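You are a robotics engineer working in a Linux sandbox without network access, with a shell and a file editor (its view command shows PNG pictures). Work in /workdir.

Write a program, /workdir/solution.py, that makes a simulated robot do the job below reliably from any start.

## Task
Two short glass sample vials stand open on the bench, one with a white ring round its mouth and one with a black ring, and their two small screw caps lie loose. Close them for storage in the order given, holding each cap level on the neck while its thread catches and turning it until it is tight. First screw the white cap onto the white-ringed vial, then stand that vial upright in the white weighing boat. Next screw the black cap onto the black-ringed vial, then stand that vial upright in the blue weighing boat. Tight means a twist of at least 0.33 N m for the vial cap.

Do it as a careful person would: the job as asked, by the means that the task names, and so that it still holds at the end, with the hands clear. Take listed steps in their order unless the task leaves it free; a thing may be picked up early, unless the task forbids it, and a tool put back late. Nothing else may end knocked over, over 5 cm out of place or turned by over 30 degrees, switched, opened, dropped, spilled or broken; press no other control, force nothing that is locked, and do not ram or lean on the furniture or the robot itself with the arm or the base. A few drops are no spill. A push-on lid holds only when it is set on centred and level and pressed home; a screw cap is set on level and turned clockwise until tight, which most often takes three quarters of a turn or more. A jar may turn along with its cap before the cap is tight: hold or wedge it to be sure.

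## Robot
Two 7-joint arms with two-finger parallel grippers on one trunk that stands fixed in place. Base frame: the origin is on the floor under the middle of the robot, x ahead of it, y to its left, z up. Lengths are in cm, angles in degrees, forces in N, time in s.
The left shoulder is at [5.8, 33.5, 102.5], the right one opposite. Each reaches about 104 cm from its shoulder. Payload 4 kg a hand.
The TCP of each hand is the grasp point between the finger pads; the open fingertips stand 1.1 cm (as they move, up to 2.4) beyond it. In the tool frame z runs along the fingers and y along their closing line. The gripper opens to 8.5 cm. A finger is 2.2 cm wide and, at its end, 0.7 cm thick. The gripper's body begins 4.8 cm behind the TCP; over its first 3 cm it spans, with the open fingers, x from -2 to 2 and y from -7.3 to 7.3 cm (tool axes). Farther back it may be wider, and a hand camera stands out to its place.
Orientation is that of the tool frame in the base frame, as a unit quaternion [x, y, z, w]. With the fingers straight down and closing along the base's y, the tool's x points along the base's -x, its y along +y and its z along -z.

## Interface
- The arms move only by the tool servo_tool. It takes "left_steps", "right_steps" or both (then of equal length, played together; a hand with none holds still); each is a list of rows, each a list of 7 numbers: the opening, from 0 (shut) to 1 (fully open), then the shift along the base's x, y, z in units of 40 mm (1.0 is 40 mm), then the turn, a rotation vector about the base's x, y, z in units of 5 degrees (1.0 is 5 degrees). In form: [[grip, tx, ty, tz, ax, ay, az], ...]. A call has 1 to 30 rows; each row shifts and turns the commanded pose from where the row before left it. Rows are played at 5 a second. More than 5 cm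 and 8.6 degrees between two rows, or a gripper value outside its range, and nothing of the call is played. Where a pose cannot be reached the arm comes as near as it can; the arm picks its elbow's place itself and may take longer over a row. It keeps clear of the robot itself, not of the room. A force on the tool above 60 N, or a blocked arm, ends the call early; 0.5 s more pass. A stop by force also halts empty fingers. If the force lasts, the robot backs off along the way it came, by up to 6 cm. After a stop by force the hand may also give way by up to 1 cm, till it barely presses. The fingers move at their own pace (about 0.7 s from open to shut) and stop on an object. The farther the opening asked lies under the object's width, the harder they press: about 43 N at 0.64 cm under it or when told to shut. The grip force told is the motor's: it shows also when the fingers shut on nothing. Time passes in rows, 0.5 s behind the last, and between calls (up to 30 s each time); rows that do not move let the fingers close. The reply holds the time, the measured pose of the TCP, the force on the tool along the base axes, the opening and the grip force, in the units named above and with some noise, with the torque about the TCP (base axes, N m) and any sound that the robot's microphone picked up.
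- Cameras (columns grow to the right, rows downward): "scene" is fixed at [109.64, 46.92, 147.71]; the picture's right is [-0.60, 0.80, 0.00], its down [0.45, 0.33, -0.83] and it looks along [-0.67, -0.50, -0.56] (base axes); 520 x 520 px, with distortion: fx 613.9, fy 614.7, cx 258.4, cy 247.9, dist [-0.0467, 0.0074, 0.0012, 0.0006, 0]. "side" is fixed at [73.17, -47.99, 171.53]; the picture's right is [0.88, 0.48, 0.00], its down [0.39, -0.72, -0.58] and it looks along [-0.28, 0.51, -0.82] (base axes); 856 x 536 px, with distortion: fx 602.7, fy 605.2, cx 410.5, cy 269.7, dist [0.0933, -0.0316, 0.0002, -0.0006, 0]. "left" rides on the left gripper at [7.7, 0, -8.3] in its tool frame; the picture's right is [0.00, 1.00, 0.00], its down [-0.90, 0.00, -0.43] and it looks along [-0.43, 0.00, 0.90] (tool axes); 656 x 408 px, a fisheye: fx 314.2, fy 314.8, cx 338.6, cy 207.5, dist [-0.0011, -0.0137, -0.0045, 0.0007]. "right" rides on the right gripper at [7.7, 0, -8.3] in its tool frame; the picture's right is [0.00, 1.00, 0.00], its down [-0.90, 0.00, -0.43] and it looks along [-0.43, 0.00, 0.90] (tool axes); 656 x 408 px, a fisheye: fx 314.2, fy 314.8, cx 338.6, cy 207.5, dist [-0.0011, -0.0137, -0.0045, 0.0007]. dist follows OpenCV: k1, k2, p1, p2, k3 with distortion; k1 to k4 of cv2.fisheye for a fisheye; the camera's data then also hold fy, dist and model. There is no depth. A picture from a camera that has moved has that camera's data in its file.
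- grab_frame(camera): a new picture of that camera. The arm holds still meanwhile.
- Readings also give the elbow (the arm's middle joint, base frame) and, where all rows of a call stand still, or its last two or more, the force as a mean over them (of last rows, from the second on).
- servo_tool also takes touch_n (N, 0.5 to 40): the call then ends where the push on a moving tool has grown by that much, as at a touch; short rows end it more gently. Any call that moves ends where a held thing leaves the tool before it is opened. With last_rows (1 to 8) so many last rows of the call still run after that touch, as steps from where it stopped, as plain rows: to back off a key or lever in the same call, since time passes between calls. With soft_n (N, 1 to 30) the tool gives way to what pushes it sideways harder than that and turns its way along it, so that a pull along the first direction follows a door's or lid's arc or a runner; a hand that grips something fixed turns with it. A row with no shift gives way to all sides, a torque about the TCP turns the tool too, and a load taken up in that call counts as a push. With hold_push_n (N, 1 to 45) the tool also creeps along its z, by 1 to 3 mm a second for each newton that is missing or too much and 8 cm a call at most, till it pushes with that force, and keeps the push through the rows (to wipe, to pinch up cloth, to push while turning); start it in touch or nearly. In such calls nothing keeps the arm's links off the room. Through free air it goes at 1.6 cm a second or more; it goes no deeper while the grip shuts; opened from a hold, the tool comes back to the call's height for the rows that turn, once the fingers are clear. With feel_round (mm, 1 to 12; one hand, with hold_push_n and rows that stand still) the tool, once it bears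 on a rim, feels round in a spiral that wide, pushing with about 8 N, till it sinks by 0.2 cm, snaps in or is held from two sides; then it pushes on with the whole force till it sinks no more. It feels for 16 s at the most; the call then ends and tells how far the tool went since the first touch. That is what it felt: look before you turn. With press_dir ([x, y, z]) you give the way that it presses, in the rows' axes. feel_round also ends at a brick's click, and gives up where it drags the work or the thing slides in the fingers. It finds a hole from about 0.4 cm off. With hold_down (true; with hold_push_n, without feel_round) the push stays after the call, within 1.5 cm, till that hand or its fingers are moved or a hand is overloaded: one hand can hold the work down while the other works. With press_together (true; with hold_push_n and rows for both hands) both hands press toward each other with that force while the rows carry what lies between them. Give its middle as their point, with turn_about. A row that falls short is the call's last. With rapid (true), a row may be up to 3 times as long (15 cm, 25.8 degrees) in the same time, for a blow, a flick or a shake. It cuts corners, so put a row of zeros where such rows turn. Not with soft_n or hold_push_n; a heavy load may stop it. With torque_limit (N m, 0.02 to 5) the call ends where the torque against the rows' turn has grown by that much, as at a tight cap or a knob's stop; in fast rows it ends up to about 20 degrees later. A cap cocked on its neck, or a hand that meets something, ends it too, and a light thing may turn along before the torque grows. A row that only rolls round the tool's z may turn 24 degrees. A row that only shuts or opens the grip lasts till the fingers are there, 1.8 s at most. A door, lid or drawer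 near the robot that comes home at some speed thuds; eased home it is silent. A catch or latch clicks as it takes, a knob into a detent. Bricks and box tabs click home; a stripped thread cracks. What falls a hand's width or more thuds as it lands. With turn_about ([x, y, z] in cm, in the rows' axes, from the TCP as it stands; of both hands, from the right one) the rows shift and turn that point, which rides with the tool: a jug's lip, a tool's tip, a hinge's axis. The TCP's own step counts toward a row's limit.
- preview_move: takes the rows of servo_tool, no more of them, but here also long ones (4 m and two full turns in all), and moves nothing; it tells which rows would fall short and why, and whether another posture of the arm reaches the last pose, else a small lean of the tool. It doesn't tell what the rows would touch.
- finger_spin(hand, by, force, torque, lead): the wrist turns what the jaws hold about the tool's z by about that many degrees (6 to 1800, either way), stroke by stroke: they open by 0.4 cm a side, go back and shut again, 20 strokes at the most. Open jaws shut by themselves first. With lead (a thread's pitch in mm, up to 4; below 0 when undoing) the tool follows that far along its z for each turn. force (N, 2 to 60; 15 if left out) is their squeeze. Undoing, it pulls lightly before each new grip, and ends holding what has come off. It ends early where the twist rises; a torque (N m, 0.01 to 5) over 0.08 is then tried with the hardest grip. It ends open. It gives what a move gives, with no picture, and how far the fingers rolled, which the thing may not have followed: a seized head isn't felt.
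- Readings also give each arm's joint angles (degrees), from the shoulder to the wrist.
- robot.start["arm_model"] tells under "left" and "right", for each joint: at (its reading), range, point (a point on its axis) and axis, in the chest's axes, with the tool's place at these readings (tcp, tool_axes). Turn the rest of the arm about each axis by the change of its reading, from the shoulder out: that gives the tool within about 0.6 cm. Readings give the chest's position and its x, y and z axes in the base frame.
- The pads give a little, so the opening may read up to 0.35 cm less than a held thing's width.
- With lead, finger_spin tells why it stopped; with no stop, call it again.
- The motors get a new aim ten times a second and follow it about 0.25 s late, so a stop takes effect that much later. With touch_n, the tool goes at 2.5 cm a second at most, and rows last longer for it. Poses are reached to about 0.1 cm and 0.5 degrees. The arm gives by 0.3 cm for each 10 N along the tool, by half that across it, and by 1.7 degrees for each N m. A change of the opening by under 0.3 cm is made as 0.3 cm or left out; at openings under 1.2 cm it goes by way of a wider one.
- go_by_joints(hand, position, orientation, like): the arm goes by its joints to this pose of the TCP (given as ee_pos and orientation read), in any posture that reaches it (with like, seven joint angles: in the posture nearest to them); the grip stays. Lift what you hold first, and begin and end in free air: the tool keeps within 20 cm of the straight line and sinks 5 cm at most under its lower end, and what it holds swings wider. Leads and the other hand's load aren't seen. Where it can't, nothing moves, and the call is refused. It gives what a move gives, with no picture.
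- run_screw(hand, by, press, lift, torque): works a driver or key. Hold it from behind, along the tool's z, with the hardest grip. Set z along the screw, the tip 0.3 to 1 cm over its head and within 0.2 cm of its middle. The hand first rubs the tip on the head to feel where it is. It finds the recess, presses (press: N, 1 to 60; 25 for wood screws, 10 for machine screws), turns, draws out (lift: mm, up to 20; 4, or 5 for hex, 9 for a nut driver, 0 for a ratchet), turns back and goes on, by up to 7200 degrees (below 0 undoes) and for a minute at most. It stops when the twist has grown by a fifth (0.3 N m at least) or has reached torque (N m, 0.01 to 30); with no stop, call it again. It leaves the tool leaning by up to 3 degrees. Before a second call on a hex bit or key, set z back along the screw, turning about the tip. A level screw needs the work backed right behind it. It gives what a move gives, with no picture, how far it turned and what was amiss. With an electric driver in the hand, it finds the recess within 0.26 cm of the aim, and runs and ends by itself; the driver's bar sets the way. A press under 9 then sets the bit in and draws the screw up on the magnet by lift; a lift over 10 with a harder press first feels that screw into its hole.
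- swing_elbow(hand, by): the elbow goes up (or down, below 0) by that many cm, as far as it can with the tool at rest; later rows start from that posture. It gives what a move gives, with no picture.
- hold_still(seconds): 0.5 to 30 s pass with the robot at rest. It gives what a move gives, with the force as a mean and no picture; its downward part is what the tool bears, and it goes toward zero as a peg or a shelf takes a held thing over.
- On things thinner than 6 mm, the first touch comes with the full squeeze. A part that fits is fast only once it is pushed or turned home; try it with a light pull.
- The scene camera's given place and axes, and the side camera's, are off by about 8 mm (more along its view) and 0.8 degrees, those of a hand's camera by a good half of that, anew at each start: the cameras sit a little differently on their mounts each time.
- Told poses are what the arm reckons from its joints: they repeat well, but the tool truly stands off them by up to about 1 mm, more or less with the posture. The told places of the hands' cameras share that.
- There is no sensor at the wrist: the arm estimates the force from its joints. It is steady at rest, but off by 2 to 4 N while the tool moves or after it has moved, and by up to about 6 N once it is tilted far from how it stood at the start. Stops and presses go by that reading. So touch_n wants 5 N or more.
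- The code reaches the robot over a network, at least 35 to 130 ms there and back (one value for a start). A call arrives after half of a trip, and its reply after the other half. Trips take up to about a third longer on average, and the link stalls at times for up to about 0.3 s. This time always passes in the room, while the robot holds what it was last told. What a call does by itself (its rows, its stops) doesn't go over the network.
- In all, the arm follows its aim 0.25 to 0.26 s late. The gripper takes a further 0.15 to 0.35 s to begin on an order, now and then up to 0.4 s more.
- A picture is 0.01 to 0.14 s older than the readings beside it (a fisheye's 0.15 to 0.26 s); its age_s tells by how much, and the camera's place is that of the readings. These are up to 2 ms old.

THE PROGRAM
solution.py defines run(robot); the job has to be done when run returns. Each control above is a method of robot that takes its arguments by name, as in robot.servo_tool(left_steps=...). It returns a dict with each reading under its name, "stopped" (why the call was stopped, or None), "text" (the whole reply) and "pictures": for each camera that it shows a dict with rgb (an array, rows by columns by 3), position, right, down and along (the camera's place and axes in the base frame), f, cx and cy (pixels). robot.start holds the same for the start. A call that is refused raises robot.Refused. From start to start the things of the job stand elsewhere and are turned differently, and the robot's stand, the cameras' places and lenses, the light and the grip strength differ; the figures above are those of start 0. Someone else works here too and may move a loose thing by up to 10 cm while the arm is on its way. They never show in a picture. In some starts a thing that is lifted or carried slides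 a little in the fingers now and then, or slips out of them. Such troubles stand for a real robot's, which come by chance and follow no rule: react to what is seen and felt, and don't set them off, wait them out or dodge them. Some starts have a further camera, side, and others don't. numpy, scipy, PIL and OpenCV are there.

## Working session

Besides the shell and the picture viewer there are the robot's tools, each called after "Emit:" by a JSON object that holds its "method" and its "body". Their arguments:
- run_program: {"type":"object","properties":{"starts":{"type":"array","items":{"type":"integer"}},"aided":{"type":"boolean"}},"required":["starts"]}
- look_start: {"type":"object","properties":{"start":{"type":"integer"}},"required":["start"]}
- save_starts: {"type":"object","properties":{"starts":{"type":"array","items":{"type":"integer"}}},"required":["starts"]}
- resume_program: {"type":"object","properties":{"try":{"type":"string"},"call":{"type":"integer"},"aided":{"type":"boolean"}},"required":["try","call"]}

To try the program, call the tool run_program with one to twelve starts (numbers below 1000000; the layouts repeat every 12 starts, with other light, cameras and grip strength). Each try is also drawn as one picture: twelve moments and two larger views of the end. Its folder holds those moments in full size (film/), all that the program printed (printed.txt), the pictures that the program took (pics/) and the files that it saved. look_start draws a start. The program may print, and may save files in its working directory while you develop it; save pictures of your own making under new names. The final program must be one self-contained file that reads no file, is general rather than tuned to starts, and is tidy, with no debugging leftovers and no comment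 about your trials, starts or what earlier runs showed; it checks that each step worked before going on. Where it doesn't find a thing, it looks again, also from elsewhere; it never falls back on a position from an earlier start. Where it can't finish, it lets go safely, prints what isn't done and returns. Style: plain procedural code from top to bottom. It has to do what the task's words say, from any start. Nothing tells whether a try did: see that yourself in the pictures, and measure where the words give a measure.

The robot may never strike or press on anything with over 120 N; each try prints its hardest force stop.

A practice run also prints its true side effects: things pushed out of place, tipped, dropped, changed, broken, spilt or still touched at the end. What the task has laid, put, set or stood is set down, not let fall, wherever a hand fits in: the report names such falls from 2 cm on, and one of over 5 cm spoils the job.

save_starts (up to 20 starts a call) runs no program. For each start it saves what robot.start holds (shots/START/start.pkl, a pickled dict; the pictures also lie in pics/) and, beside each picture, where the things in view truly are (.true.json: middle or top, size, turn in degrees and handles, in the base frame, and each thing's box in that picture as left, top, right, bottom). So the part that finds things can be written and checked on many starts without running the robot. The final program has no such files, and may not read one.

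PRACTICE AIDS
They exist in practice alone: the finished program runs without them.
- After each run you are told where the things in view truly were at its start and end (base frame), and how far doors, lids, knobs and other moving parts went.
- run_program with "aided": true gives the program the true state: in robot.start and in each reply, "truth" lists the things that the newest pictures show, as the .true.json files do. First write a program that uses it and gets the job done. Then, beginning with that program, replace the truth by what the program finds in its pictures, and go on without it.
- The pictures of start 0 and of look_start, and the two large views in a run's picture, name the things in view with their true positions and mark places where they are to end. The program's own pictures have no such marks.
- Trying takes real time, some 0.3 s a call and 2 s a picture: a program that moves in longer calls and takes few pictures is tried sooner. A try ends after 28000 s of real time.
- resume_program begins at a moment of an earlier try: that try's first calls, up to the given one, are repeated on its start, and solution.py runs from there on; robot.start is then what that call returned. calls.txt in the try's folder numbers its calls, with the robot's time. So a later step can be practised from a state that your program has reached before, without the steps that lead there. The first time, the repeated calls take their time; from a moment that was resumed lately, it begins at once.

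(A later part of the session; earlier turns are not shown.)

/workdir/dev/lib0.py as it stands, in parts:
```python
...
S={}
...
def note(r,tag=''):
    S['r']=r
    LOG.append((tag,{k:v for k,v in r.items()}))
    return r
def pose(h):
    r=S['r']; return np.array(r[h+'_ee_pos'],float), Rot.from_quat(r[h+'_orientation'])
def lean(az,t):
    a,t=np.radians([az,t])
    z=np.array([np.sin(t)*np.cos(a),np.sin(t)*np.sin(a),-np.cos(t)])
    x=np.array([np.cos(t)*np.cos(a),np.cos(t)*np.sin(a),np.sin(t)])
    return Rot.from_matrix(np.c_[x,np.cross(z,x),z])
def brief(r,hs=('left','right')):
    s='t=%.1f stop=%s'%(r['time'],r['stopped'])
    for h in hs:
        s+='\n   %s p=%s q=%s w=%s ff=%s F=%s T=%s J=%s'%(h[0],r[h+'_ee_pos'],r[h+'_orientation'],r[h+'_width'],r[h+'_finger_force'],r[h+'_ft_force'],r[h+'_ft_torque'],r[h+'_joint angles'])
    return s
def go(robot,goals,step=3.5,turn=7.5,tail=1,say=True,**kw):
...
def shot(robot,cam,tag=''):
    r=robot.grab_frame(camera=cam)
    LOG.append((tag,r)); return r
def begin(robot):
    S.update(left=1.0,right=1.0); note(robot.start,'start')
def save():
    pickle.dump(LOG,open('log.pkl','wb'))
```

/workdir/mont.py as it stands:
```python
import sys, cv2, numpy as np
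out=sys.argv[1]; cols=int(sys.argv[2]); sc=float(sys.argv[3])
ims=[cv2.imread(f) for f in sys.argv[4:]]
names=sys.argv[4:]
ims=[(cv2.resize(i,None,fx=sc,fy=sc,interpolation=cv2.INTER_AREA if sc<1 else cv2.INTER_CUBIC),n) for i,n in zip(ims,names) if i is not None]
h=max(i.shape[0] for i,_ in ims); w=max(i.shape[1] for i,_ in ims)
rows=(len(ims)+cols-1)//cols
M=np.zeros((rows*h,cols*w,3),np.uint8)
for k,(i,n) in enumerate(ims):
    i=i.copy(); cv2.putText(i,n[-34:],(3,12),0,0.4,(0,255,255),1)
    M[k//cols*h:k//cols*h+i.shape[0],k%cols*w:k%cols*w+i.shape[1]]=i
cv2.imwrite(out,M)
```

View /workdir/pics/m1.png

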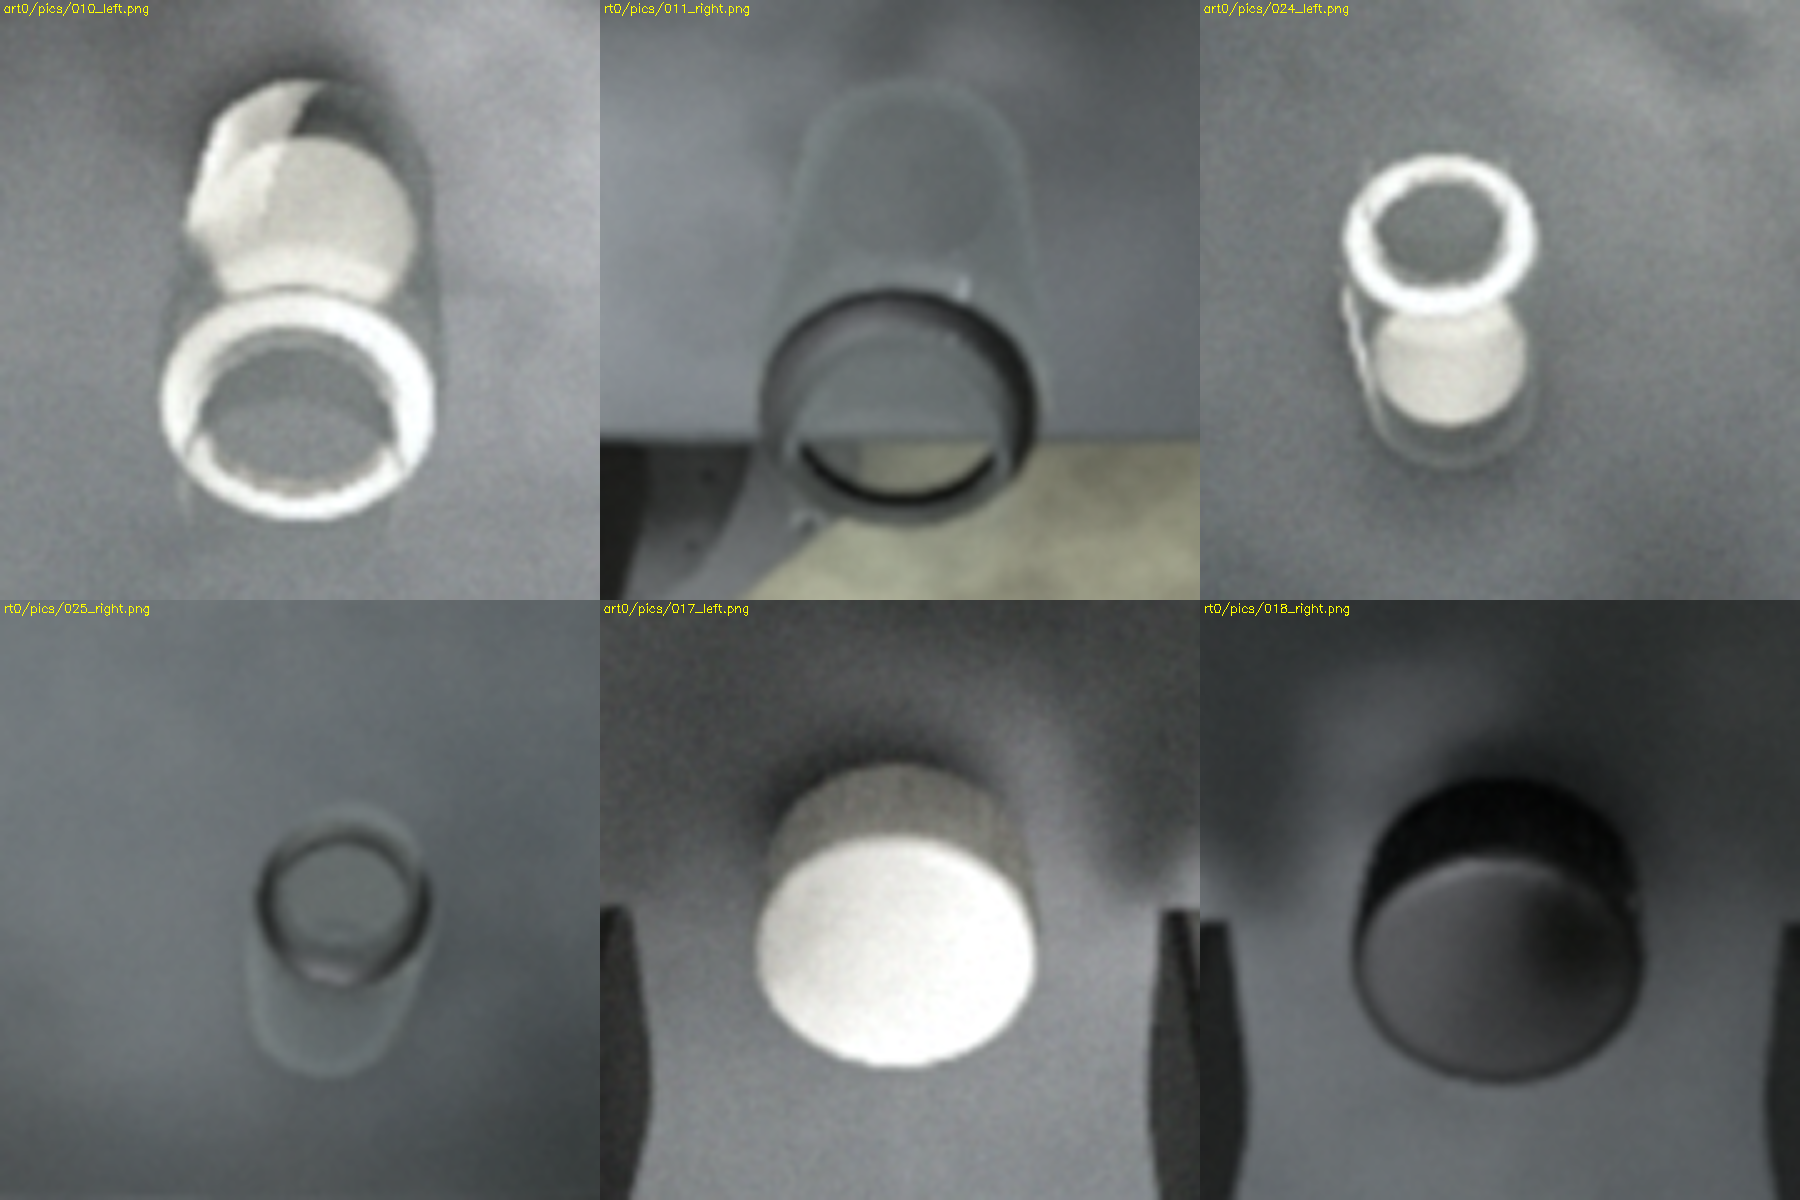

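```bash
cd /workdir; cat > dev/kin.py <<'E'
def fk(model,q):
    R=np.eye(3); t=np.array([0,0,102.48]); pts=[]; axs=[]
    for p,a,q0,qi in zip(model['point'],model['axis'],model['at'],q):
        p=np.array(p); a=np.array(a)/np.linalg.norm(a)
        pts.append(R@p+t); axs.append(R@a)
        Q=Rot.from_rotvec(a*np.radians(qi-q0)).as_matrix()
        t=t+R@(p-Q@p); R=R@Q
    return R@np.array(model['tcp'])+t, Rot.from_matrix(R@np.array(model['tool_axes']).T), np.array(pts), np.array(axs)
def ik(model,p,R,seed):
    q=np.array(seed,float); lo,hi=np.array(model['range']).T
    for it in range(80):
        p0,R0,pts,axs=fk(model,q)
        e=np.r_[(p-p0)/30,(R*R0.inv()).as_rotvec()]
        if np.linalg.norm(e)<1e-3: return q
        J=np.r_[np.cross(axs,p0-pts).T/30,axs.T]
        dq=np.degrees(J.T@np.linalg.solve(J@J.T+1e-3*np.eye(6),e))
        q=np.clip(q+dq*min(1,15/np.abs(dq).max()),lo+3,hi-3)
    return None
E
cat > t.py <<'E'
exec(open('dev/lib0.py').read()); exec(open('dev/kin.py').read())
s=pickle.load(open('shots/0/start.pkl','rb')); M=s['arm_model']
L=pickle.load(open('runs/002_start0/log.pkl','rb'))
for tag,r in L:
    if 'left_ee_pos' in r:
        print([np.round(fk(M[h],r[h+'_joint angles'])[0]-r[h+'_ee_pos'],2) for h in M])
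np.set_printoptions(precision=2,suppress=True)
for h in M:
    p,R,pts,axs=fk(M[h],np.zeros(7)); print(h,p,R.as_matrix(),pts,axs,sep='\n')
for d in (55,60,70,80,90,95,100):
    print(d,ik(M['right'],np.array([6+d*.707,-33+d*.707,88.3]),lean(45,70),[45,30,0,100,0,-30,0]),ik(M['left'],np.array([6+d*.707,33-d*.707,88.3]),lean(-45,70),[45,30,0,100,0,-30,0]))
E
python3 t.py
```

```text
[array([-0.01,  0.03, -0.02]), array([-0.02,  0.01, -0.05])]
[array([-0.01,  0.01, -0.02]), array([-0.01,  0.03, -0.02])]
[array([ 0.  ,  0.05, -0.03]), array([ 0.03, -0.05, -0.02])]
[array([ 0.01,  0.01, -0.03]), array([ 0.06, -0.01,  0.01])]
[array([-0.  , -0.07,  0.01]), array([-0.02,  0.06, -0.02])]
[array([-0.01,  0.03,  0.  ]), array([-0.02,  0.02, -0.03])]
[array([-0.  , -0.02,  0.01]), array([0.05, 0.  , 0.02])]
[array([ 0.03,  0.03, -0.  ]), array([-0.01,  0.  , -0.02])]
[array([ 0.04, -0.03,  0.03]), array([ 0.  ,  0.05, -0.03])]
[array([-0.02, -0.07, -0.05]), array([0.02, 0.03, 0.01])]
[array([-0.01,  0.05, -0.05]), array([0.03, 0.07, 0.02])]
left
[  6.01  32.86 206.94]
[[-1. -0.  0.]
 [ 0. -1. -0.]
 [ 0. -0.  1.]]
[[  6.    33.    89.64]
 [  6.    33.54 102.48]
 [  6.    34.18 123.51]
 [  6.    33.53 144.56]
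 [  6.    32.89 165.4 ]
 [  6.01  32.88 175.99]
 [  6.    32.86 192.74]]
[[ 0.  0. -1.]
 [-0.  1.  0.]
 [ 0. -0.  1.]
 [ 0.  1.  0.]
 [ 0. -0.  1.]
 [ 0.  1.  0.]
 [ 0. -0.  1.]]
right
[  6.   -32.87 206.94]
[[-1.  0.  0.]
 [-0. -1. -0.]
 [ 0. -0.  1.]]
[[  6.   -33.    89.64]
 [  6.   -33.54 102.48]
 [  6.   -34.17 123.52]
 [  6.   -33.54 144.55]
 [  6.   -32.91 165.4 ]
 [  6.   -32.89 175.99]
 [  6.   -32.86 192.73]]
[[ 0.  0.  1.]
 [-0.  1.  0.]
 [-0.  0. -1.]
 [-0.  1.  0.]
 [-0.  0. -1.]
 [-0.  1.  0.]
 [-0.  0. -1.]]
55 [ 44.62  49.67  -0.09 141.64   0.28 -81.31   0.13] [ 44.64  49.68  -0.1  141.64   0.25 -81.33   0.14]
60 [ 44.71  48.59  -0.05 132.61   0.25 -71.2    0.04] [ 44.72  48.61  -0.06 132.61   0.23 -71.22   0.05]
70 [ 44.88  50.59   0.11 113.93   0.25 -54.53  -0.17] [ 44.9   50.6    0.11 113.93   0.24 -54.54  -0.16]
80 [ 45.04  56.06   0.32  93.37   0.35 -39.44  -0.48] [ 45.06  56.07   0.33  93.37   0.33 -39.45  -0.47]
90 [ 45.1   64.68   0.47  68.65   0.62 -23.34  -0.94] [ 45.11  64.69   0.49  68.65   0.6  -23.35  -0.93]
95 [ 45.02  70.8    0.38  52.86   0.93 -13.66  -1.2 ] [ 45.04  70.8    0.4   52.87   0.9  -13.67  -1.19]
100 [44.81 79.93 -0.32 30.47  1.55 -0.4  -1.22] [44.83 79.92 -0.27 30.48  1.53 -0.41 -1.22]
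```

```bash
cd /workdir; cat > dev/e2.py <<'E'
def jgo(robot,h,p,R,seed):
    q=ik(robot.start['arm_model'][h],np.array(p,float),R,seed)
    r=note(robot.go_by_joints(hand=h,position=[float(x) for x in p],orientation=R.as_quat().tolist(),like=q.tolist()))
    print('jgo',q.round(),brief(r,[h])); return r
def grip(robot,h,g):
    S[h]=g
    r=note(robot.servo_tool(**{h+'_steps':[[g,0,0,0,0,0,0]]*3})); print('grip',brief(r,[h])); return r
def run(robot):
    begin(robot)
    try:
        V=np.array([63.5,26.4,86]); C=np.array([67,18,86.])
        go(robot,{'left':((45,25,118),lean(270,0),1),'right':((45,-25,118),lean(90,0),1)})
        go(robot,{'left':((62,18,105),lean(0,0),0.5),'right':((52,-18,112),lean(30,25),1)})
        go(robot,{'left':(C+(0,0,5),lean(0,0),0.42)})
        r=go(robot,{'left':(C+(0,0,1.0),lean(0,0),0.42)},step=0.25,touch_n=6); print(r['text'])
        z=r['left_ee_pos'][2]
        r=note(robot.hold_still(seconds=0.5)); print(brief(r))
        go(robot,{'left':((67,18,z+0.25),lean(0,0),0.42)})
        shot(robot,'left')
        grip(robot,'left',0.0)
        shot(robot,'left')
        go(robot,{'left':((67,18,92),lean(0,0),0)},step=1.5)
        shot(robot,'left')
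        go(robot,{'left':((67,22,104),lean(0,0),0)},step=2.5)
        go(robot,{'left':((62,38,104),lean(46,0),0)},step=2.5)
        R=lean(46,70); zt=R.apply([0,0,1])
        G=V+(0,0,2.3)-zt*1.0
        jgo(robot,'right',G-zt*10+(0,0,10),R,[45,50,0,100,0,-40,0])
        go(robot,{'right':(G-zt*6,R,0.6)},step=2)
        shot(robot,'right')
        go(robot,{'right':(G,R,0.6)},step=1,touch_n=8)
        shot(robot,'right')
        grip(robot,'right',0.0)
        shot(robot,'right');shot(robot,'scene');shot(robot,'side')
        go(robot,{'left':(V+(0,0,16),lean(46,0),0)},step=2)
        shot(robot,'left')
        go(robot,{'left':(V+(0,0,9.5),lean(46,0),0)},step=1)
        go(robot,{'left':(V+(0,0,9.5),lean(46,0),0)},step=1)
        shot(robot,'left');shot(robot,'right');shot(robot,'scene');shot(robot,'side')
        r=go(robot,{'left':(V+(0,0,6.3),lean(46,0),0)},step=0.15,touch_n=6); print(r['text'])
        r=note(robot.hold_still(seconds=0.5)); print(brief(r))
        shot(robot,'left');shot(robot,'right');shot(robot,'scene');shot(robot,'side')
    finally:
        save()
E
cat dev/lib0.py dev/kin.py dev/e2.py > solution.py
```

```text
(no output)
```

Emit:
{"method": "run_program", "body": {"starts": [0], "aided": true}}

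```text
start 0: the program ran to its end; ended at 46 s after 36 calls; force stops 0; side effects: vial in1 is still touched; vial in1/cap is still touched; picture: runs/003_start0/film.png
truly, at the start (base frame, cm): vial middle [63.5, 26.4, 89.0], turned -28.0 degrees; weighing boat middle [76.6, 10.6, 87.0], turned -144.0 degrees; vial middle [56.7, -28.8, 89.0], turned -7.0 degrees; weighing boat middle [60.3, 2.4, 87.0], turned -30.0 degrees; vial cap middle [67.0, 18.0, 86.6], turned -90.0 degrees; vial cap middle [67.0, -18.0, 86.6], turned -90.0 degrees
truly, at the end (base frame, cm): vial middle [63.5, 26.3, 89.0], turned -29.0 degrees; weighing boat middle [76.6, 10.6, 87.0], turned -144.0 degrees; vial middle [56.7, -28.8, 89.0], turned -7.0 degrees; weighing boat middle [60.3, 2.4, 87.0], turned -30.0 degrees; vial cap middle [63.6, 26.3, 92.0], turned -44.0 degrees; teaspoon middle [84.0, 28.0, 86.7], turned -86.0 degrees; balance tare button middle [95.2, 25.0, 91.7], slid to -0.0 (shut 0.0, open 0.2); vial cap middle [85.0, 50.0, 95.3], turned -90.0 degrees; tall vial middle [85.0, 50.0, 90.8], turned -90.0 degrees; large beaker middle [102.0, 9.0, 90.7], turned -90.0 degrees; vial cap middle [67.0, -18.0, 86.6], turned -90.0 degrees
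truly, parts that move: balance tare button slides from 0 (shut) to 2 (open) mm: -0 at the start, -0 to -0 on the way, -0 at the end; balance right door slides from 0 (shut) to 150 (open) mm: 0 at the start, 0 to 0 on the way, 0 at the end
36, -0.36] J=[45.4, 56.9, -0.4, 89.6, 0.7, -36.5, 0.1] []
grip t=34.6 stop=None
   r p=[62.82, 25.67, 88.69] q=[0.753, 0.323, 0.528, -0.225] w=2.65 ff=42.5 F=[-1.1, 1.2, 2.4] T=[-0.6, 0.34, -0.38] J=[45.4, 56.9, -0.4, 89.6, 0.7, -36.5, 0.1]
go {'left': [63.5, 26.4, 102.0]} t=36.9 stop=None
   l p=[63.53, 26.39, 101.93] q=[0.92, 0.392, 0.0, 0.001] w=2.44 ff=42.6 F=[-0.3, -0.9, 0.9] T=[0.15, -0.02, -0.03] J=[5.7, 39.1, -1.4, 55.0, 0.7, 85.8, -53.0] []
go {'left': [63.5, 26.4, 95.5]} t=39.2 stop=None
   l p=[63.5, 26.38, 95.51] q=[0.92, 0.392, 0.0, 0.001] w=2.44 ff=42.9 F=[0.0, 0.2, 1.5] T=[-0.12, 0.03, 0.07] J=[5.0, 40.8, -2.8, 63.9, 1.8, 75.3, -53.7] []
go {'left': [63.5, 26.4, 95.5]} t=40.2 stop=None
   l p=[63.51, 26.37, 95.51] q=[0.92, 0.392, -0.001, -0.003] w=2.44 ff=43.1 F=[0.6, -0.1, 0.8] T=[-0.06, 0.08, 0.03] J=[5.3, 41.1, -2.6, 63.3, 2.0, 76.0, -53.9] []
go {'left': [63.5, 26.4, 92.3]} t=44.3 stop=stopped in row 15 (left hand): the force on the tool changed by as much as was asked; the commanded pose now lies on the row's line, as far along as the tool got
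   l p=[63.53, 26.35, 93.9] q=[0.922, 0.387, -0.001, -0.003] w=2.44 ff=43.0 F=[1.1, 0.0, 1.2] T=[-0.08, 0.12, 0.01] J=[5.2, 41.7, -2.6, 65.0, 2.0, 73.5, -53.4] []
time: 44.3
left_ee_pos: [63.53, 26.35, 93.9]
left_orientation: [0.922, 0.387, -0.001, -0.003]
left_ft_force: [1.1, 0.0, 1.2]
left_ft_torque: [-0.08, 0.12, 0.01]
left_width: 2.44
left_finger_force: 43.0
left_joint angles: [5.2, 41.7, -2.6, 65.0, 2.0, 73.5, -53.4]
left_elbow: [33.91, 31.01, 133.9]
right_ee_pos: [62.82, 25.66, 88.66]
right_orientation: [0.753, 0.322, 0.528, -0.224]
right_ft_force: [-1.4, 0.5, 1.8]
right_ft_torque: [-0.32, 0.4, -0.35]
right_width: 2.65
right_finger_force: 42.5
right_joint angles: [45.4, 57.0, -0.4, 89.7, 0.7, -36.7, 0.1]
right_elbow: [31.18, -8.3, 125.39]
left joints allow a turn about the tool's z of: [260.0, -150.0]
chest position: [0.02, 0.0, 102.48]
chest axes: [[1.0, 0.0, 0.0], [0.0, 1.0, 0.0], [0.0, 0.0, 1.0]]
stopped in row 15 (left hand): the force on the tool changed by as much as was asked; the commanded pose now lies on the row's line, as far along as the tool got
t=45.4 stop=None
   l p=[63.53, 26.35, 93.9] q=[0.922, 0.387, -0.001, -0.003] w=2.44 ff=42.7 F=[1.2, -0.3, 1.1] T=[-0.03, 0.14, 0.01] J=[5.2, 41.7, -2.6, 65.0, 2.0, 73.5, -53.4]
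   r p=[62.82, 25.66, 88.66] q=[0.753, 0.322, 0.529, -0.225] w=2.65 ff=42.8 F=[-1.2, 0.6, 1.6] T=[-0.3, 0.37, -0.34] J=[45.4, 56.9, -0.4, 89.7, 0.7, -36.7, 0.1]
```

```bash
cd /workdir; R=runs/003_start0; grep -v "^[a-z]*_\|^chest" $R/printed.txt | cut -c1-260; cat $R/calls.txt | tail -8; ls $R/pics/*.png; python3 mont.py pics/m1.png 3 1 $(ls $R/pics/*.png | tail -n +5)
```

```text
go {'left': [45, 25, 118], 'right': [45, -25, 118]} t=3.5 stop=None
   l p=[45.02, 25.04, 118.03] q=[-0.706, 0.708, 0.001, 0.001] w=8.53 ff=0.1 F=[0.0, -0.3, 0.6] T=[0.04, 0.03, -0.07] J=[-10.9, 14.5, -31.8, 67.3, 7.8, 100.2, 71.4]
   r p=[44.98, -24.94, 118.05] q=[0.707, 0.707, 0.001, 0.0] w=8.53 ff=0.1 F=[-0.8, -0.6, -0.5] T=[-0.18, 0.07, -0.05] J=[22.7, 11.9, 15.3, 68.6, -3.3, 99.8, 81.8] []
go {'left': [62, 18, 105], 'right': [52, -18, 112]} t=6.9 stop=None
   l p=[62.09, 17.97, 104.93] q=[1.0, 0.002, 0.001, -0.002] w=4.24 ff=0.0 F=[-1.0, 0.7, -0.6] T=[-0.1, -0.24, -0.03] J=[10.8, 39.8, -10.4, 48.9, 6.9, 91.7, -18.8]
   r p=[51.95, -18.03, 111.92] q=[0.943, 0.254, 0.209, -0.056] w=8.53 ff=0.0 F=[-0.1, -0.8, 0.8] T=[-0.05, 0.07, 0.02] J=[28.7, 5.9, 17.4, 92.3, -11.1, 58.6, 22.2] []
go {'left': [67.0, 18.0, 91.0]} t=8.7 stop=None
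   l p=[66.98, 18.09, 91.05] q=[1.0, 0.002, 0.002, 0.001] w=3.51 ff=0.2 F=[0.3, 1.1, 0.6] T=[-0.24, -0.06, 0.06] J=[9.0, 50.5, -11.3, 53.9, 8.9, 76.1, -18.6] []
go {'left': [67.0, 18.0, 87.0]} t=12.2 stop=stopped in row 15 (left hand): the force on the tool changed by as much as was asked; the commanded pose now lies on the row's line, as far along as the tool got
   l p=[66.98, 18.01, 88.3] q=[1.0, -0.003, 0.001, 0.001] w=3.56 ff=0.1 F=[-0.1, -0.2, 2.2] T=[0.15, 0.06, 0.08] J=[9.1, 51.8, -11.1, 56.3, 9.1, 72.4, -18.4] []
time: 12.2
left joints allow a turn about the tool's z of: [210.0, -180.0]
stopped in row 15 (left hand): the force on the tool changed by as much as was asked; the commanded pose now lies on the row's line, as far along as the tool got
t=13.3 stop=None
   l p=[67.0, 18.0, 88.31] q=[1.0, -0.003, 0.002, 0.001] w=3.56 ff=0.2 F=[0.5, -0.3, 1.5] T=[0.15, 0.06, 0.07] J=[9.1, 51.8, -11.2, 56.4, 9.1, 72.3, -18.4]
   r p=[51.95, -18.04, 111.94] q=[0.943, 0.254, 0.209, -0.056] w=8.53 ff=0.2 F=[-0.7, -0.2, 1.3] T=[-0.03, 0.03, 0.03] J=[28.7, 5.9, 17.4, 92.3, -11.1, 58.6, 22.3]
go {'left': [67.0, 18.0, 88.55]} t=14.3 stop=None
   l p=[66.93, 18.0, 88.49] q=[1.0, 0.0, -0.003, 0.0] w=3.51 ff=0.1 F=[-0.1, 0.7, 1.5] T=[0.03, -0.03, 0.01] J=[9.1, 52.1, -11.1, 55.5, 9.0, 73.5, -18.6] []
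grip t=16.2 stop=None
   l p=[67.0, 17.93, 88.53] q=[1.0, 0.0, -0.003, 0.0] w=2.44 ff=42.7 F=[-1.1, 0.7, 1.7] T=[-0.12, -0.3, -0.09] J=[9.2, 52.2, -11.1, 55.2, 9.0, 73.6, -18.7]
go {'left': [67, 18, 92]} t=17.7 stop=None
   l p=[66.96, 18.06, 92.0] q=[1.0, 0.001, -0.001, 0.001] w=2.44 ff=42.4 F=[0.6, 0.8, 1.2] T=[0.0, -0.01, -0.03] J=[9.3, 50.4, -11.1, 52.3, 8.6, 78.1, -18.2] []
go {'left': [67, 22, 104]} t=19.8 stop=None
   l p=[67.0, 22.02, 104.04] q=[1.0, 0.0, 0.001, 0.001] w=2.44 ff=42.8 F=[0.5, -0.5, 1.2] T=[0.14, 0.2, 0.1] J=[6.9, 47.4, -10.6, 36.1, 7.8, 96.8, -13.2] []
go {'left': [62, 38, 104]} t=22.0 stop=None
   l p=[62.08, 37.92, 103.99] q=[0.921, 0.389, 0.002, -0.003] w=2.44 ff=42.6 F=[0.1, 0.5, 1.0] T=[0.03, 0.0, -0.04] J=[-5.5, 36.2, -1.2, 56.5, 1.1, 87.2, -41.3] []
jgo [ 45.  34.  -1. 107.   0. -32.   0.] t=27.3 stop=None
   r p=[56.3, 18.96, 102.01] q=[0.755, 0.319, 0.528, -0.221] w=8.53 ff=0.0 F=[-1.7, 1.5, 2.6] T=[-0.37, 0.35, -0.34] J=[44.9, 34.3, -1.4, 107.2, -1.3, -31.5, 1.9]
go {'right': [58.93, 21.67, 90.69]} t=29.3 stop=None
   r p=[58.95, 21.7, 90.67] q=[0.754, 0.32, 0.527, -0.227] w=5.12 ff=0.1 F=[-1.7, 3.1, 2.8] T=[-0.6, 0.44, -0.39] J=[44.9, 50.7, -0.8, 101.9, 1.0, -42.6, -0.2] []
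go {'right': [62.85, 25.72, 88.64]} t=32.7 stop=None
   r p=[62.83, 25.67, 88.66] q=[0.753, 0.322, 0.528, -0.224] w=5.12 ff=0.1 F=[-1.1, 1.1, 2.5] T=[-0.58, 0.36, -0.36] J=[45.4, 56.9, -0.4, 89.6, 0.7, -36.5, 0.1] []
grip t=34.6 stop=None
   r p=[62.82, 25.67, 88.69] q=[0.753, 0.323, 0.528, -0.225] w=2.65 ff=42.5 F=[-1.1, 1.2, 2.4] T=[-0.6, 0.34, -0.38] J=[45.4, 56.9, -0.4, 89.6, 0.7, -36.5, 0.1]
go {'left': [63.5, 26.4, 102.0]} t=36.9 stop=None
   l p=[63.53, 26.39, 101.93] q=[0.92, 0.392, 0.0, 0.001] w=2.44 ff=42.6 F=[-0.3, -0.9, 0.9] T=[0.15, -0.02, -0.03] J=[5.7, 39.1, -1.4, 55.0, 0.7, 85.8, -53.0] []
go {'left': [63.5, 26.4, 95.5]} t=39.2 stop=None
   l p=[63.5, 26.38, 95.51] q=[0.92, 0.392, 0.0, 0.001] w=2.44 ff=42.9 F=[0.0, 0.2, 1.5] T=[-0.12, 0.03, 0.07] J=[5.0, 40.8, -2.8, 63.9, 1.8, 75.3, -53.7] []
go {'left': [63.5, 26.4, 95.5]} t=40.2 stop=None
   l p=[63.51, 26.37, 95.51] q=[0.92, 0.392, -0.001, -0.003] w=2.44 ff=43.1 F=[0.6, -0.1, 0.8] T=[-0.06, 0.08, 0.03] J=[5.3, 41.1, -2.6, 63.3, 2.0, 76.0, -53.9] []
go {'left': [63.5, 26.4, 92.3]} t=44.3 stop=stopped in row 15 (left hand): the force on the tool changed by as much as was asked; the commanded pose now lies on the row's line, as far along as the tool got
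   l p=[63.53, 26.35, 93.9] q=[0.922, 0.387, -0.001, -0.003] w=2.44 ff=43.0 F=[1.1, 0.0, 1.2] T=[-0.08, 0.12, 0.01] J=[5.2, 41.7, -2.6, 65.0, 2.0, 73.5, -53.4] []
time: 44.3
left joints allow a turn about the tool's z of: [260.0, -150.0]
stopped in row 15 (left hand): the force on the tool changed by as much as was asked; the commanded pose now lies on the row's line, as far along as the tool got
t=45.4 stop=None
   l p=[63.53, 26.35, 93.9] q=[0.922, 0.387, -0.001, -0.003] w=2.44 ff=42.7 F=[1.2, -0.3, 1.1] T=[-0.03, 0.14, 0.01] J=[5.2, 41.7, -2.6, 65.0, 2.0, 73.5, -53.4]
   r p=[62.82, 25.66, 88.66] q=[0.753, 0.322, 0.529, -0.225] w=2.65 ff=42.8 F=[-1.2, 0.6, 1.6] T=[-0.3, 0.37, -0.34] J=[45.4, 56.9, -0.4, 89.7, 0.7, -36.7, 0.1]
29 40.5 s grab_frame
30 40.6 s grab_frame
31 44.3 s servo_tool
32 45.4 s hold_still
33 45.5 s grab_frame
34 45.6 s grab_frame
35 45.7 s grab_frame
36 45.8 s grab_frame
runs/003_start0/pics/000_left.png
runs/003_start0/pics/000_right.png
runs/003_start0/pics/000_scene.png
runs/003_start0/pics/000_side.png
runs/003_start0/pics/009_left.png
runs/003_start0/pics/011_left.png
runs/003_start0/pics/014_left.png
runs/003_start0/pics/020_right.png
runs/003_start0/pics/023_right.png
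runs/003_start0/pics/025_right.png
runs/003_start0/pics/026_scene.png
runs/003_start0/pics/027_side.png
runs/003_start0/pics/029_left.png
runs/003_start0/pics/033_left.png
runs/003_start0/pics/034_right.png
runs/003_start0/pics/035_scene.png
runs/003_start0/pics/036_side.png
runs/003_start0/pics/039_left.png
runs/003_start0/pics/040_right.png
runs/003_start0/pics/042_scene.png
runs/003_start0/pics/043_side.png
```

View /workdir/pics/m1.png

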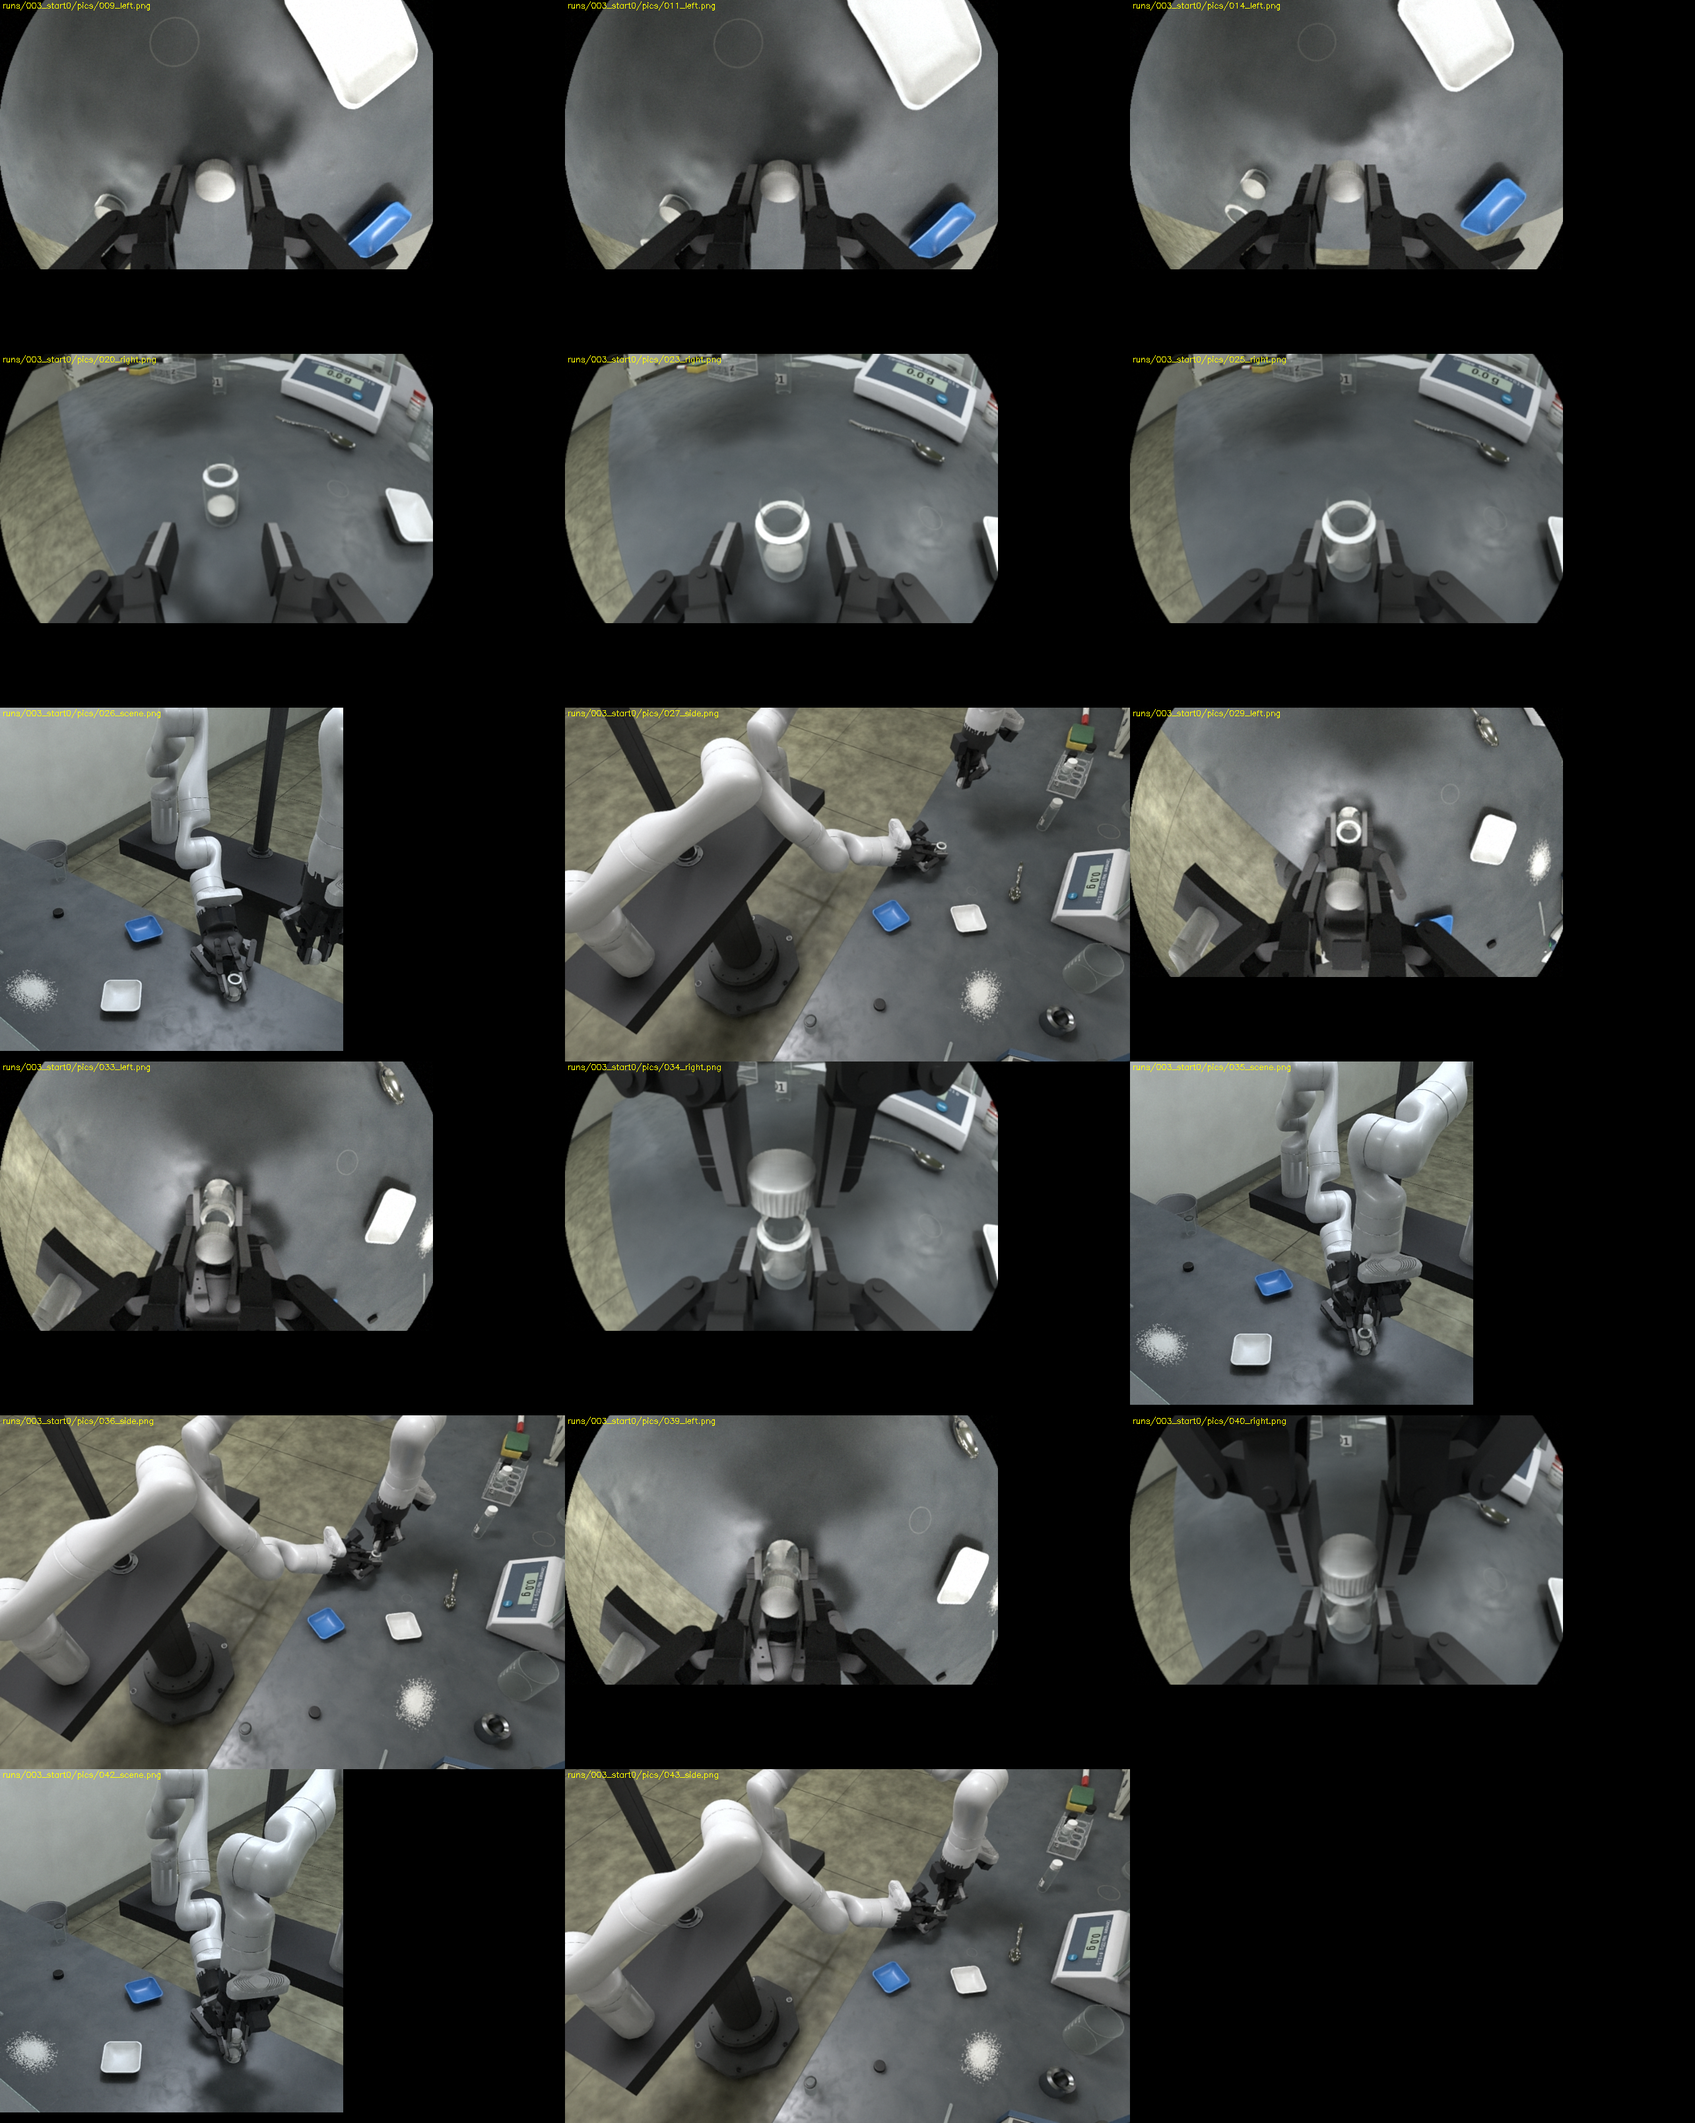

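```bash
cd /workdir; cat > dev/e3.py <<'E'
def grip(robot,h,g):
    S[h]=g
    r=note(robot.servo_tool(**{h+'_steps':[[g,0,0,0,0,0,0]]*3})); print('grip',brief(r,[h])); return r
def yaw(h):
    x=pose(h)[1].apply([1,0,0]); return np.degrees(np.arctan2(x[1],x[0]))
def run(robot):
    begin(robot); S.update(left=0,right=0)
    try:
        for sg in (1,-1):
            print(robot.preview_move(left_steps=[[0,0,0,0,0,0,sg*2]]*12)['text'])
            print(robot.preview_move(left_steps=[[0.45,0,0,0,0,0,sg*2]]*12)['text'])
        for k in range(7):
            r=note(robot.servo_tool(left_steps=[[0,0,0,0,0,0,0]]*2+[[0,0,0,0,0,0,-1.5]]*(4 if k==0 else 8)+[[0,0,0,0,0,0,0]],hold_push_n=6,torque_limit=0.4))
            print(k,yaw('left'),brief(r)); print([l for l in r['text'].split('\n') if not l.startswith(('left_','right_','chest','time'))])
            print([t for t in r['truth'] if t['name'] in('vial','vial cap') and abs(t['centre'][1]-26)<2])
            shot(robot,'right')
            if r['stopped']: break
            grip(robot,'left',0.4)
            go(robot,{'left':(None,lean(76,0),0.4)})
            grip(robot,'left',0)
        r=note(robot.hold_still(seconds=0.5)); print(brief(r))
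    finally:
        save()
E
cat dev/lib0.py dev/kin.py dev/e3.py > solution.py
```

```text
(no output)
```

Emit:
{"method": "resume_program", "body": {"try": "003_start0", "call": 32, "aided": true}}

```text
start 0: the program ran to its end; ended at 76 s after 22 calls; force stops 0; side effects: vial in1 is still touched; vial in1/cap is still touched; picture: runs/004_start0/film.png
truly, at the start (base frame, cm): vial middle [63.5, 26.4, 89.0], turned -28.0 degrees; weighing boat middle [76.6, 10.6, 87.0], turned -144.0 degrees; vial middle [56.7, -28.8, 89.0], turned -7.0 degrees; weighing boat middle [60.3, 2.4, 87.0], turned -30.0 degrees; vial cap middle [67.0, 18.0, 86.6], turned -90.0 degrees; vial cap middle [67.0, -18.0, 86.6], turned -90.0 degrees
truly, at the end (base frame, cm): vial middle [63.6, 26.3, 89.0], turned -30.0 degrees; weighing boat middle [76.6, 10.6, 87.0], turned -144.0 degrees; vial middle [56.7, -28.8, 89.0], turned -7.0 degrees; weighing boat middle [60.3, 2.4, 87.0], turned -30.0 degrees; vial cap middle [63.6, 26.3, 91.8], turned 128.0 degrees; teaspoon middle [84.0, 28.0, 86.7], turned -86.0 degrees; balance tare button middle [95.2, 25.0, 91.7], slid to -0.0 (shut 0.0, open 0.2); tall vial middle [85.0, 50.0, 90.8], turned -90.0 degrees; vial cap middle [85.0, 50.0, 95.3], turned -90.0 degrees; large beaker middle [102.0, 9.0, 90.7], turned -90.0 degrees; vial cap middle [67.0, -18.0, 86.6], turned -90.0 degrees
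truly, parts that move: balance tare button slides from 0 (shut) to 2 (open) mm: -0 at the start, -0 to -0 on the way, -0 at the end; balance right door slides from 0 (shut) to 150 (open) mm: 0 at the start, 0 to 0 on the way, 0 at the end
.0, -4.7, 71.5, -79.3]
2 15.985068757064273 t=65.8 stop=None
   l p=[63.5, 26.34, 92.98] q=[0.99, 0.139, 0.002, 0.002] w=2.39 ff=42.9 F=[-1.0, 0.0, 4.4] T=[0.0, 0.02, 0.07] J=[2.8, 42.0, -7.2, 66.6, 4.9, 71.4, -25.7]
   r p=[62.83, 25.68, 88.64] q=[0.753, 0.322, 0.529, -0.224] w=2.65 ff=42.6 F=[-0.9, 0.1, 2.0] T=[-0.36, 0.31, -0.24] J=[45.4, 56.9, -0.4, 89.6, 0.6, -36.6, 0.2]
["left joints allow a turn about the tool's z of: [230.0, -180.0]"]
[{'name': 'vial', 'centre': [63.5, 26.3, 89.0], 'size': [2.7, 2.7, 6.0], 'yaw': -29.0, 'tilt': 0, 'foot_top_z': [86.0, 92.0]}, {'name': 'vial cap', 'centre': [63.5, 26.3, 91.9], 'size': [2.4, 2.4, 1.2], 'yaw': 166.0, 'tilt': 0, 'foot_top_z': [91.2, 92.5]}]
grip t=67.9 stop=None
   l p=[63.48, 26.36, 92.99] q=[0.99, 0.139, 0.001, 0.002] w=3.4 ff=0.0 F=[0.2, 0.3, 0.2] T=[-0.06, -0.03, -0.01] J=[2.8, 42.0, -7.2, 66.6, 4.9, 71.5, -25.7]
go {'left': None} t=70.5 stop=None
   l p=[63.49, 26.41, 92.69] q=[0.788, 0.616, 0.001, -0.001] w=3.4 ff=0.1 F=[0.9, -0.4, 1.2] T=[0.11, 0.12, 0.05] J=[10.4, 41.9, 7.8, 67.2, -5.4, 71.2, -78.8] []
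grip t=72.1 stop=None
   l p=[63.49, 26.41, 92.69] q=[0.788, 0.616, 0.001, -0.001] w=2.39 ff=43.0 F=[1.1, -0.5, 1.2] T=[0.07, 0.11, 0.04] J=[10.4, 41.8, 7.8, 67.2, -5.4, 71.2, -78.8]
3 38.28278305640497 t=74.8 stop=stopped in row 9 (left hand): the torque grew by the amount asked; the commanded pose is now the measured one
   l p=[63.55, 26.35, 92.64] q=[0.945, 0.328, 0.001, 0.0] w=2.39 ff=42.4 F=[0.2, -1.8, 1.4] T=[0.27, -0.04, 0.0] J=[6.1, 42.0, -0.8, 66.9, 0.6, 71.0, -45.2]
   r p=[62.84, 25.66, 88.64] q=[0.754, 0.319, 0.529, -0.222] w=2.65 ff=42.6 F=[-0.7, 1.8, 2.9] T=[-0.56, 0.46, -0.38] J=[45.8, 56.9, -0.1, 89.7, -0.3, -36.6, 0.4]
["left joints allow a turn about the tool's z of: [250.0, -160.0]", 'stopped in row 9 (left hand): the torque grew by the amount asked; the commanded pose is now the measured one']
[{'name': 'vial', 'centre': [63.6, 26.3, 89.0], 'size': [2.7, 2.7, 6.0], 'yaw': -30.0, 'tilt': 0, 'foot_top_z': [86.0, 92.0]}, {'name': 'vial cap', 'centre': [63.6, 26.3, 91.8], 'size': [2.4, 2.4, 1.2], 'yaw': 128.0, 'tilt': 0, 'foot_top_z': [91.2, 92.4]}]
t=76.0 stop=None
   l p=[63.55, 26.36, 92.64] q=[0.945, 0.328, 0.001, 0.0] w=2.39 ff=42.7 F=[0.2, -1.6, 1.5] T=[0.22, -0.01, 0.01] J=[6.1, 42.0, -0.8, 66.9, 0.6, 71.0, -45.2]
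   r p=[62.84, 25.66, 88.64] q=[0.754, 0.319, 0.529, -0.222] w=2.65 ff=43.4 F=[-0.8, 1.9, 2.9] T=[-0.57, 0.44, -0.4] J=[45.9, 56.9, 0.0, 89.6, -0.4, -36.5, 0.4]
```

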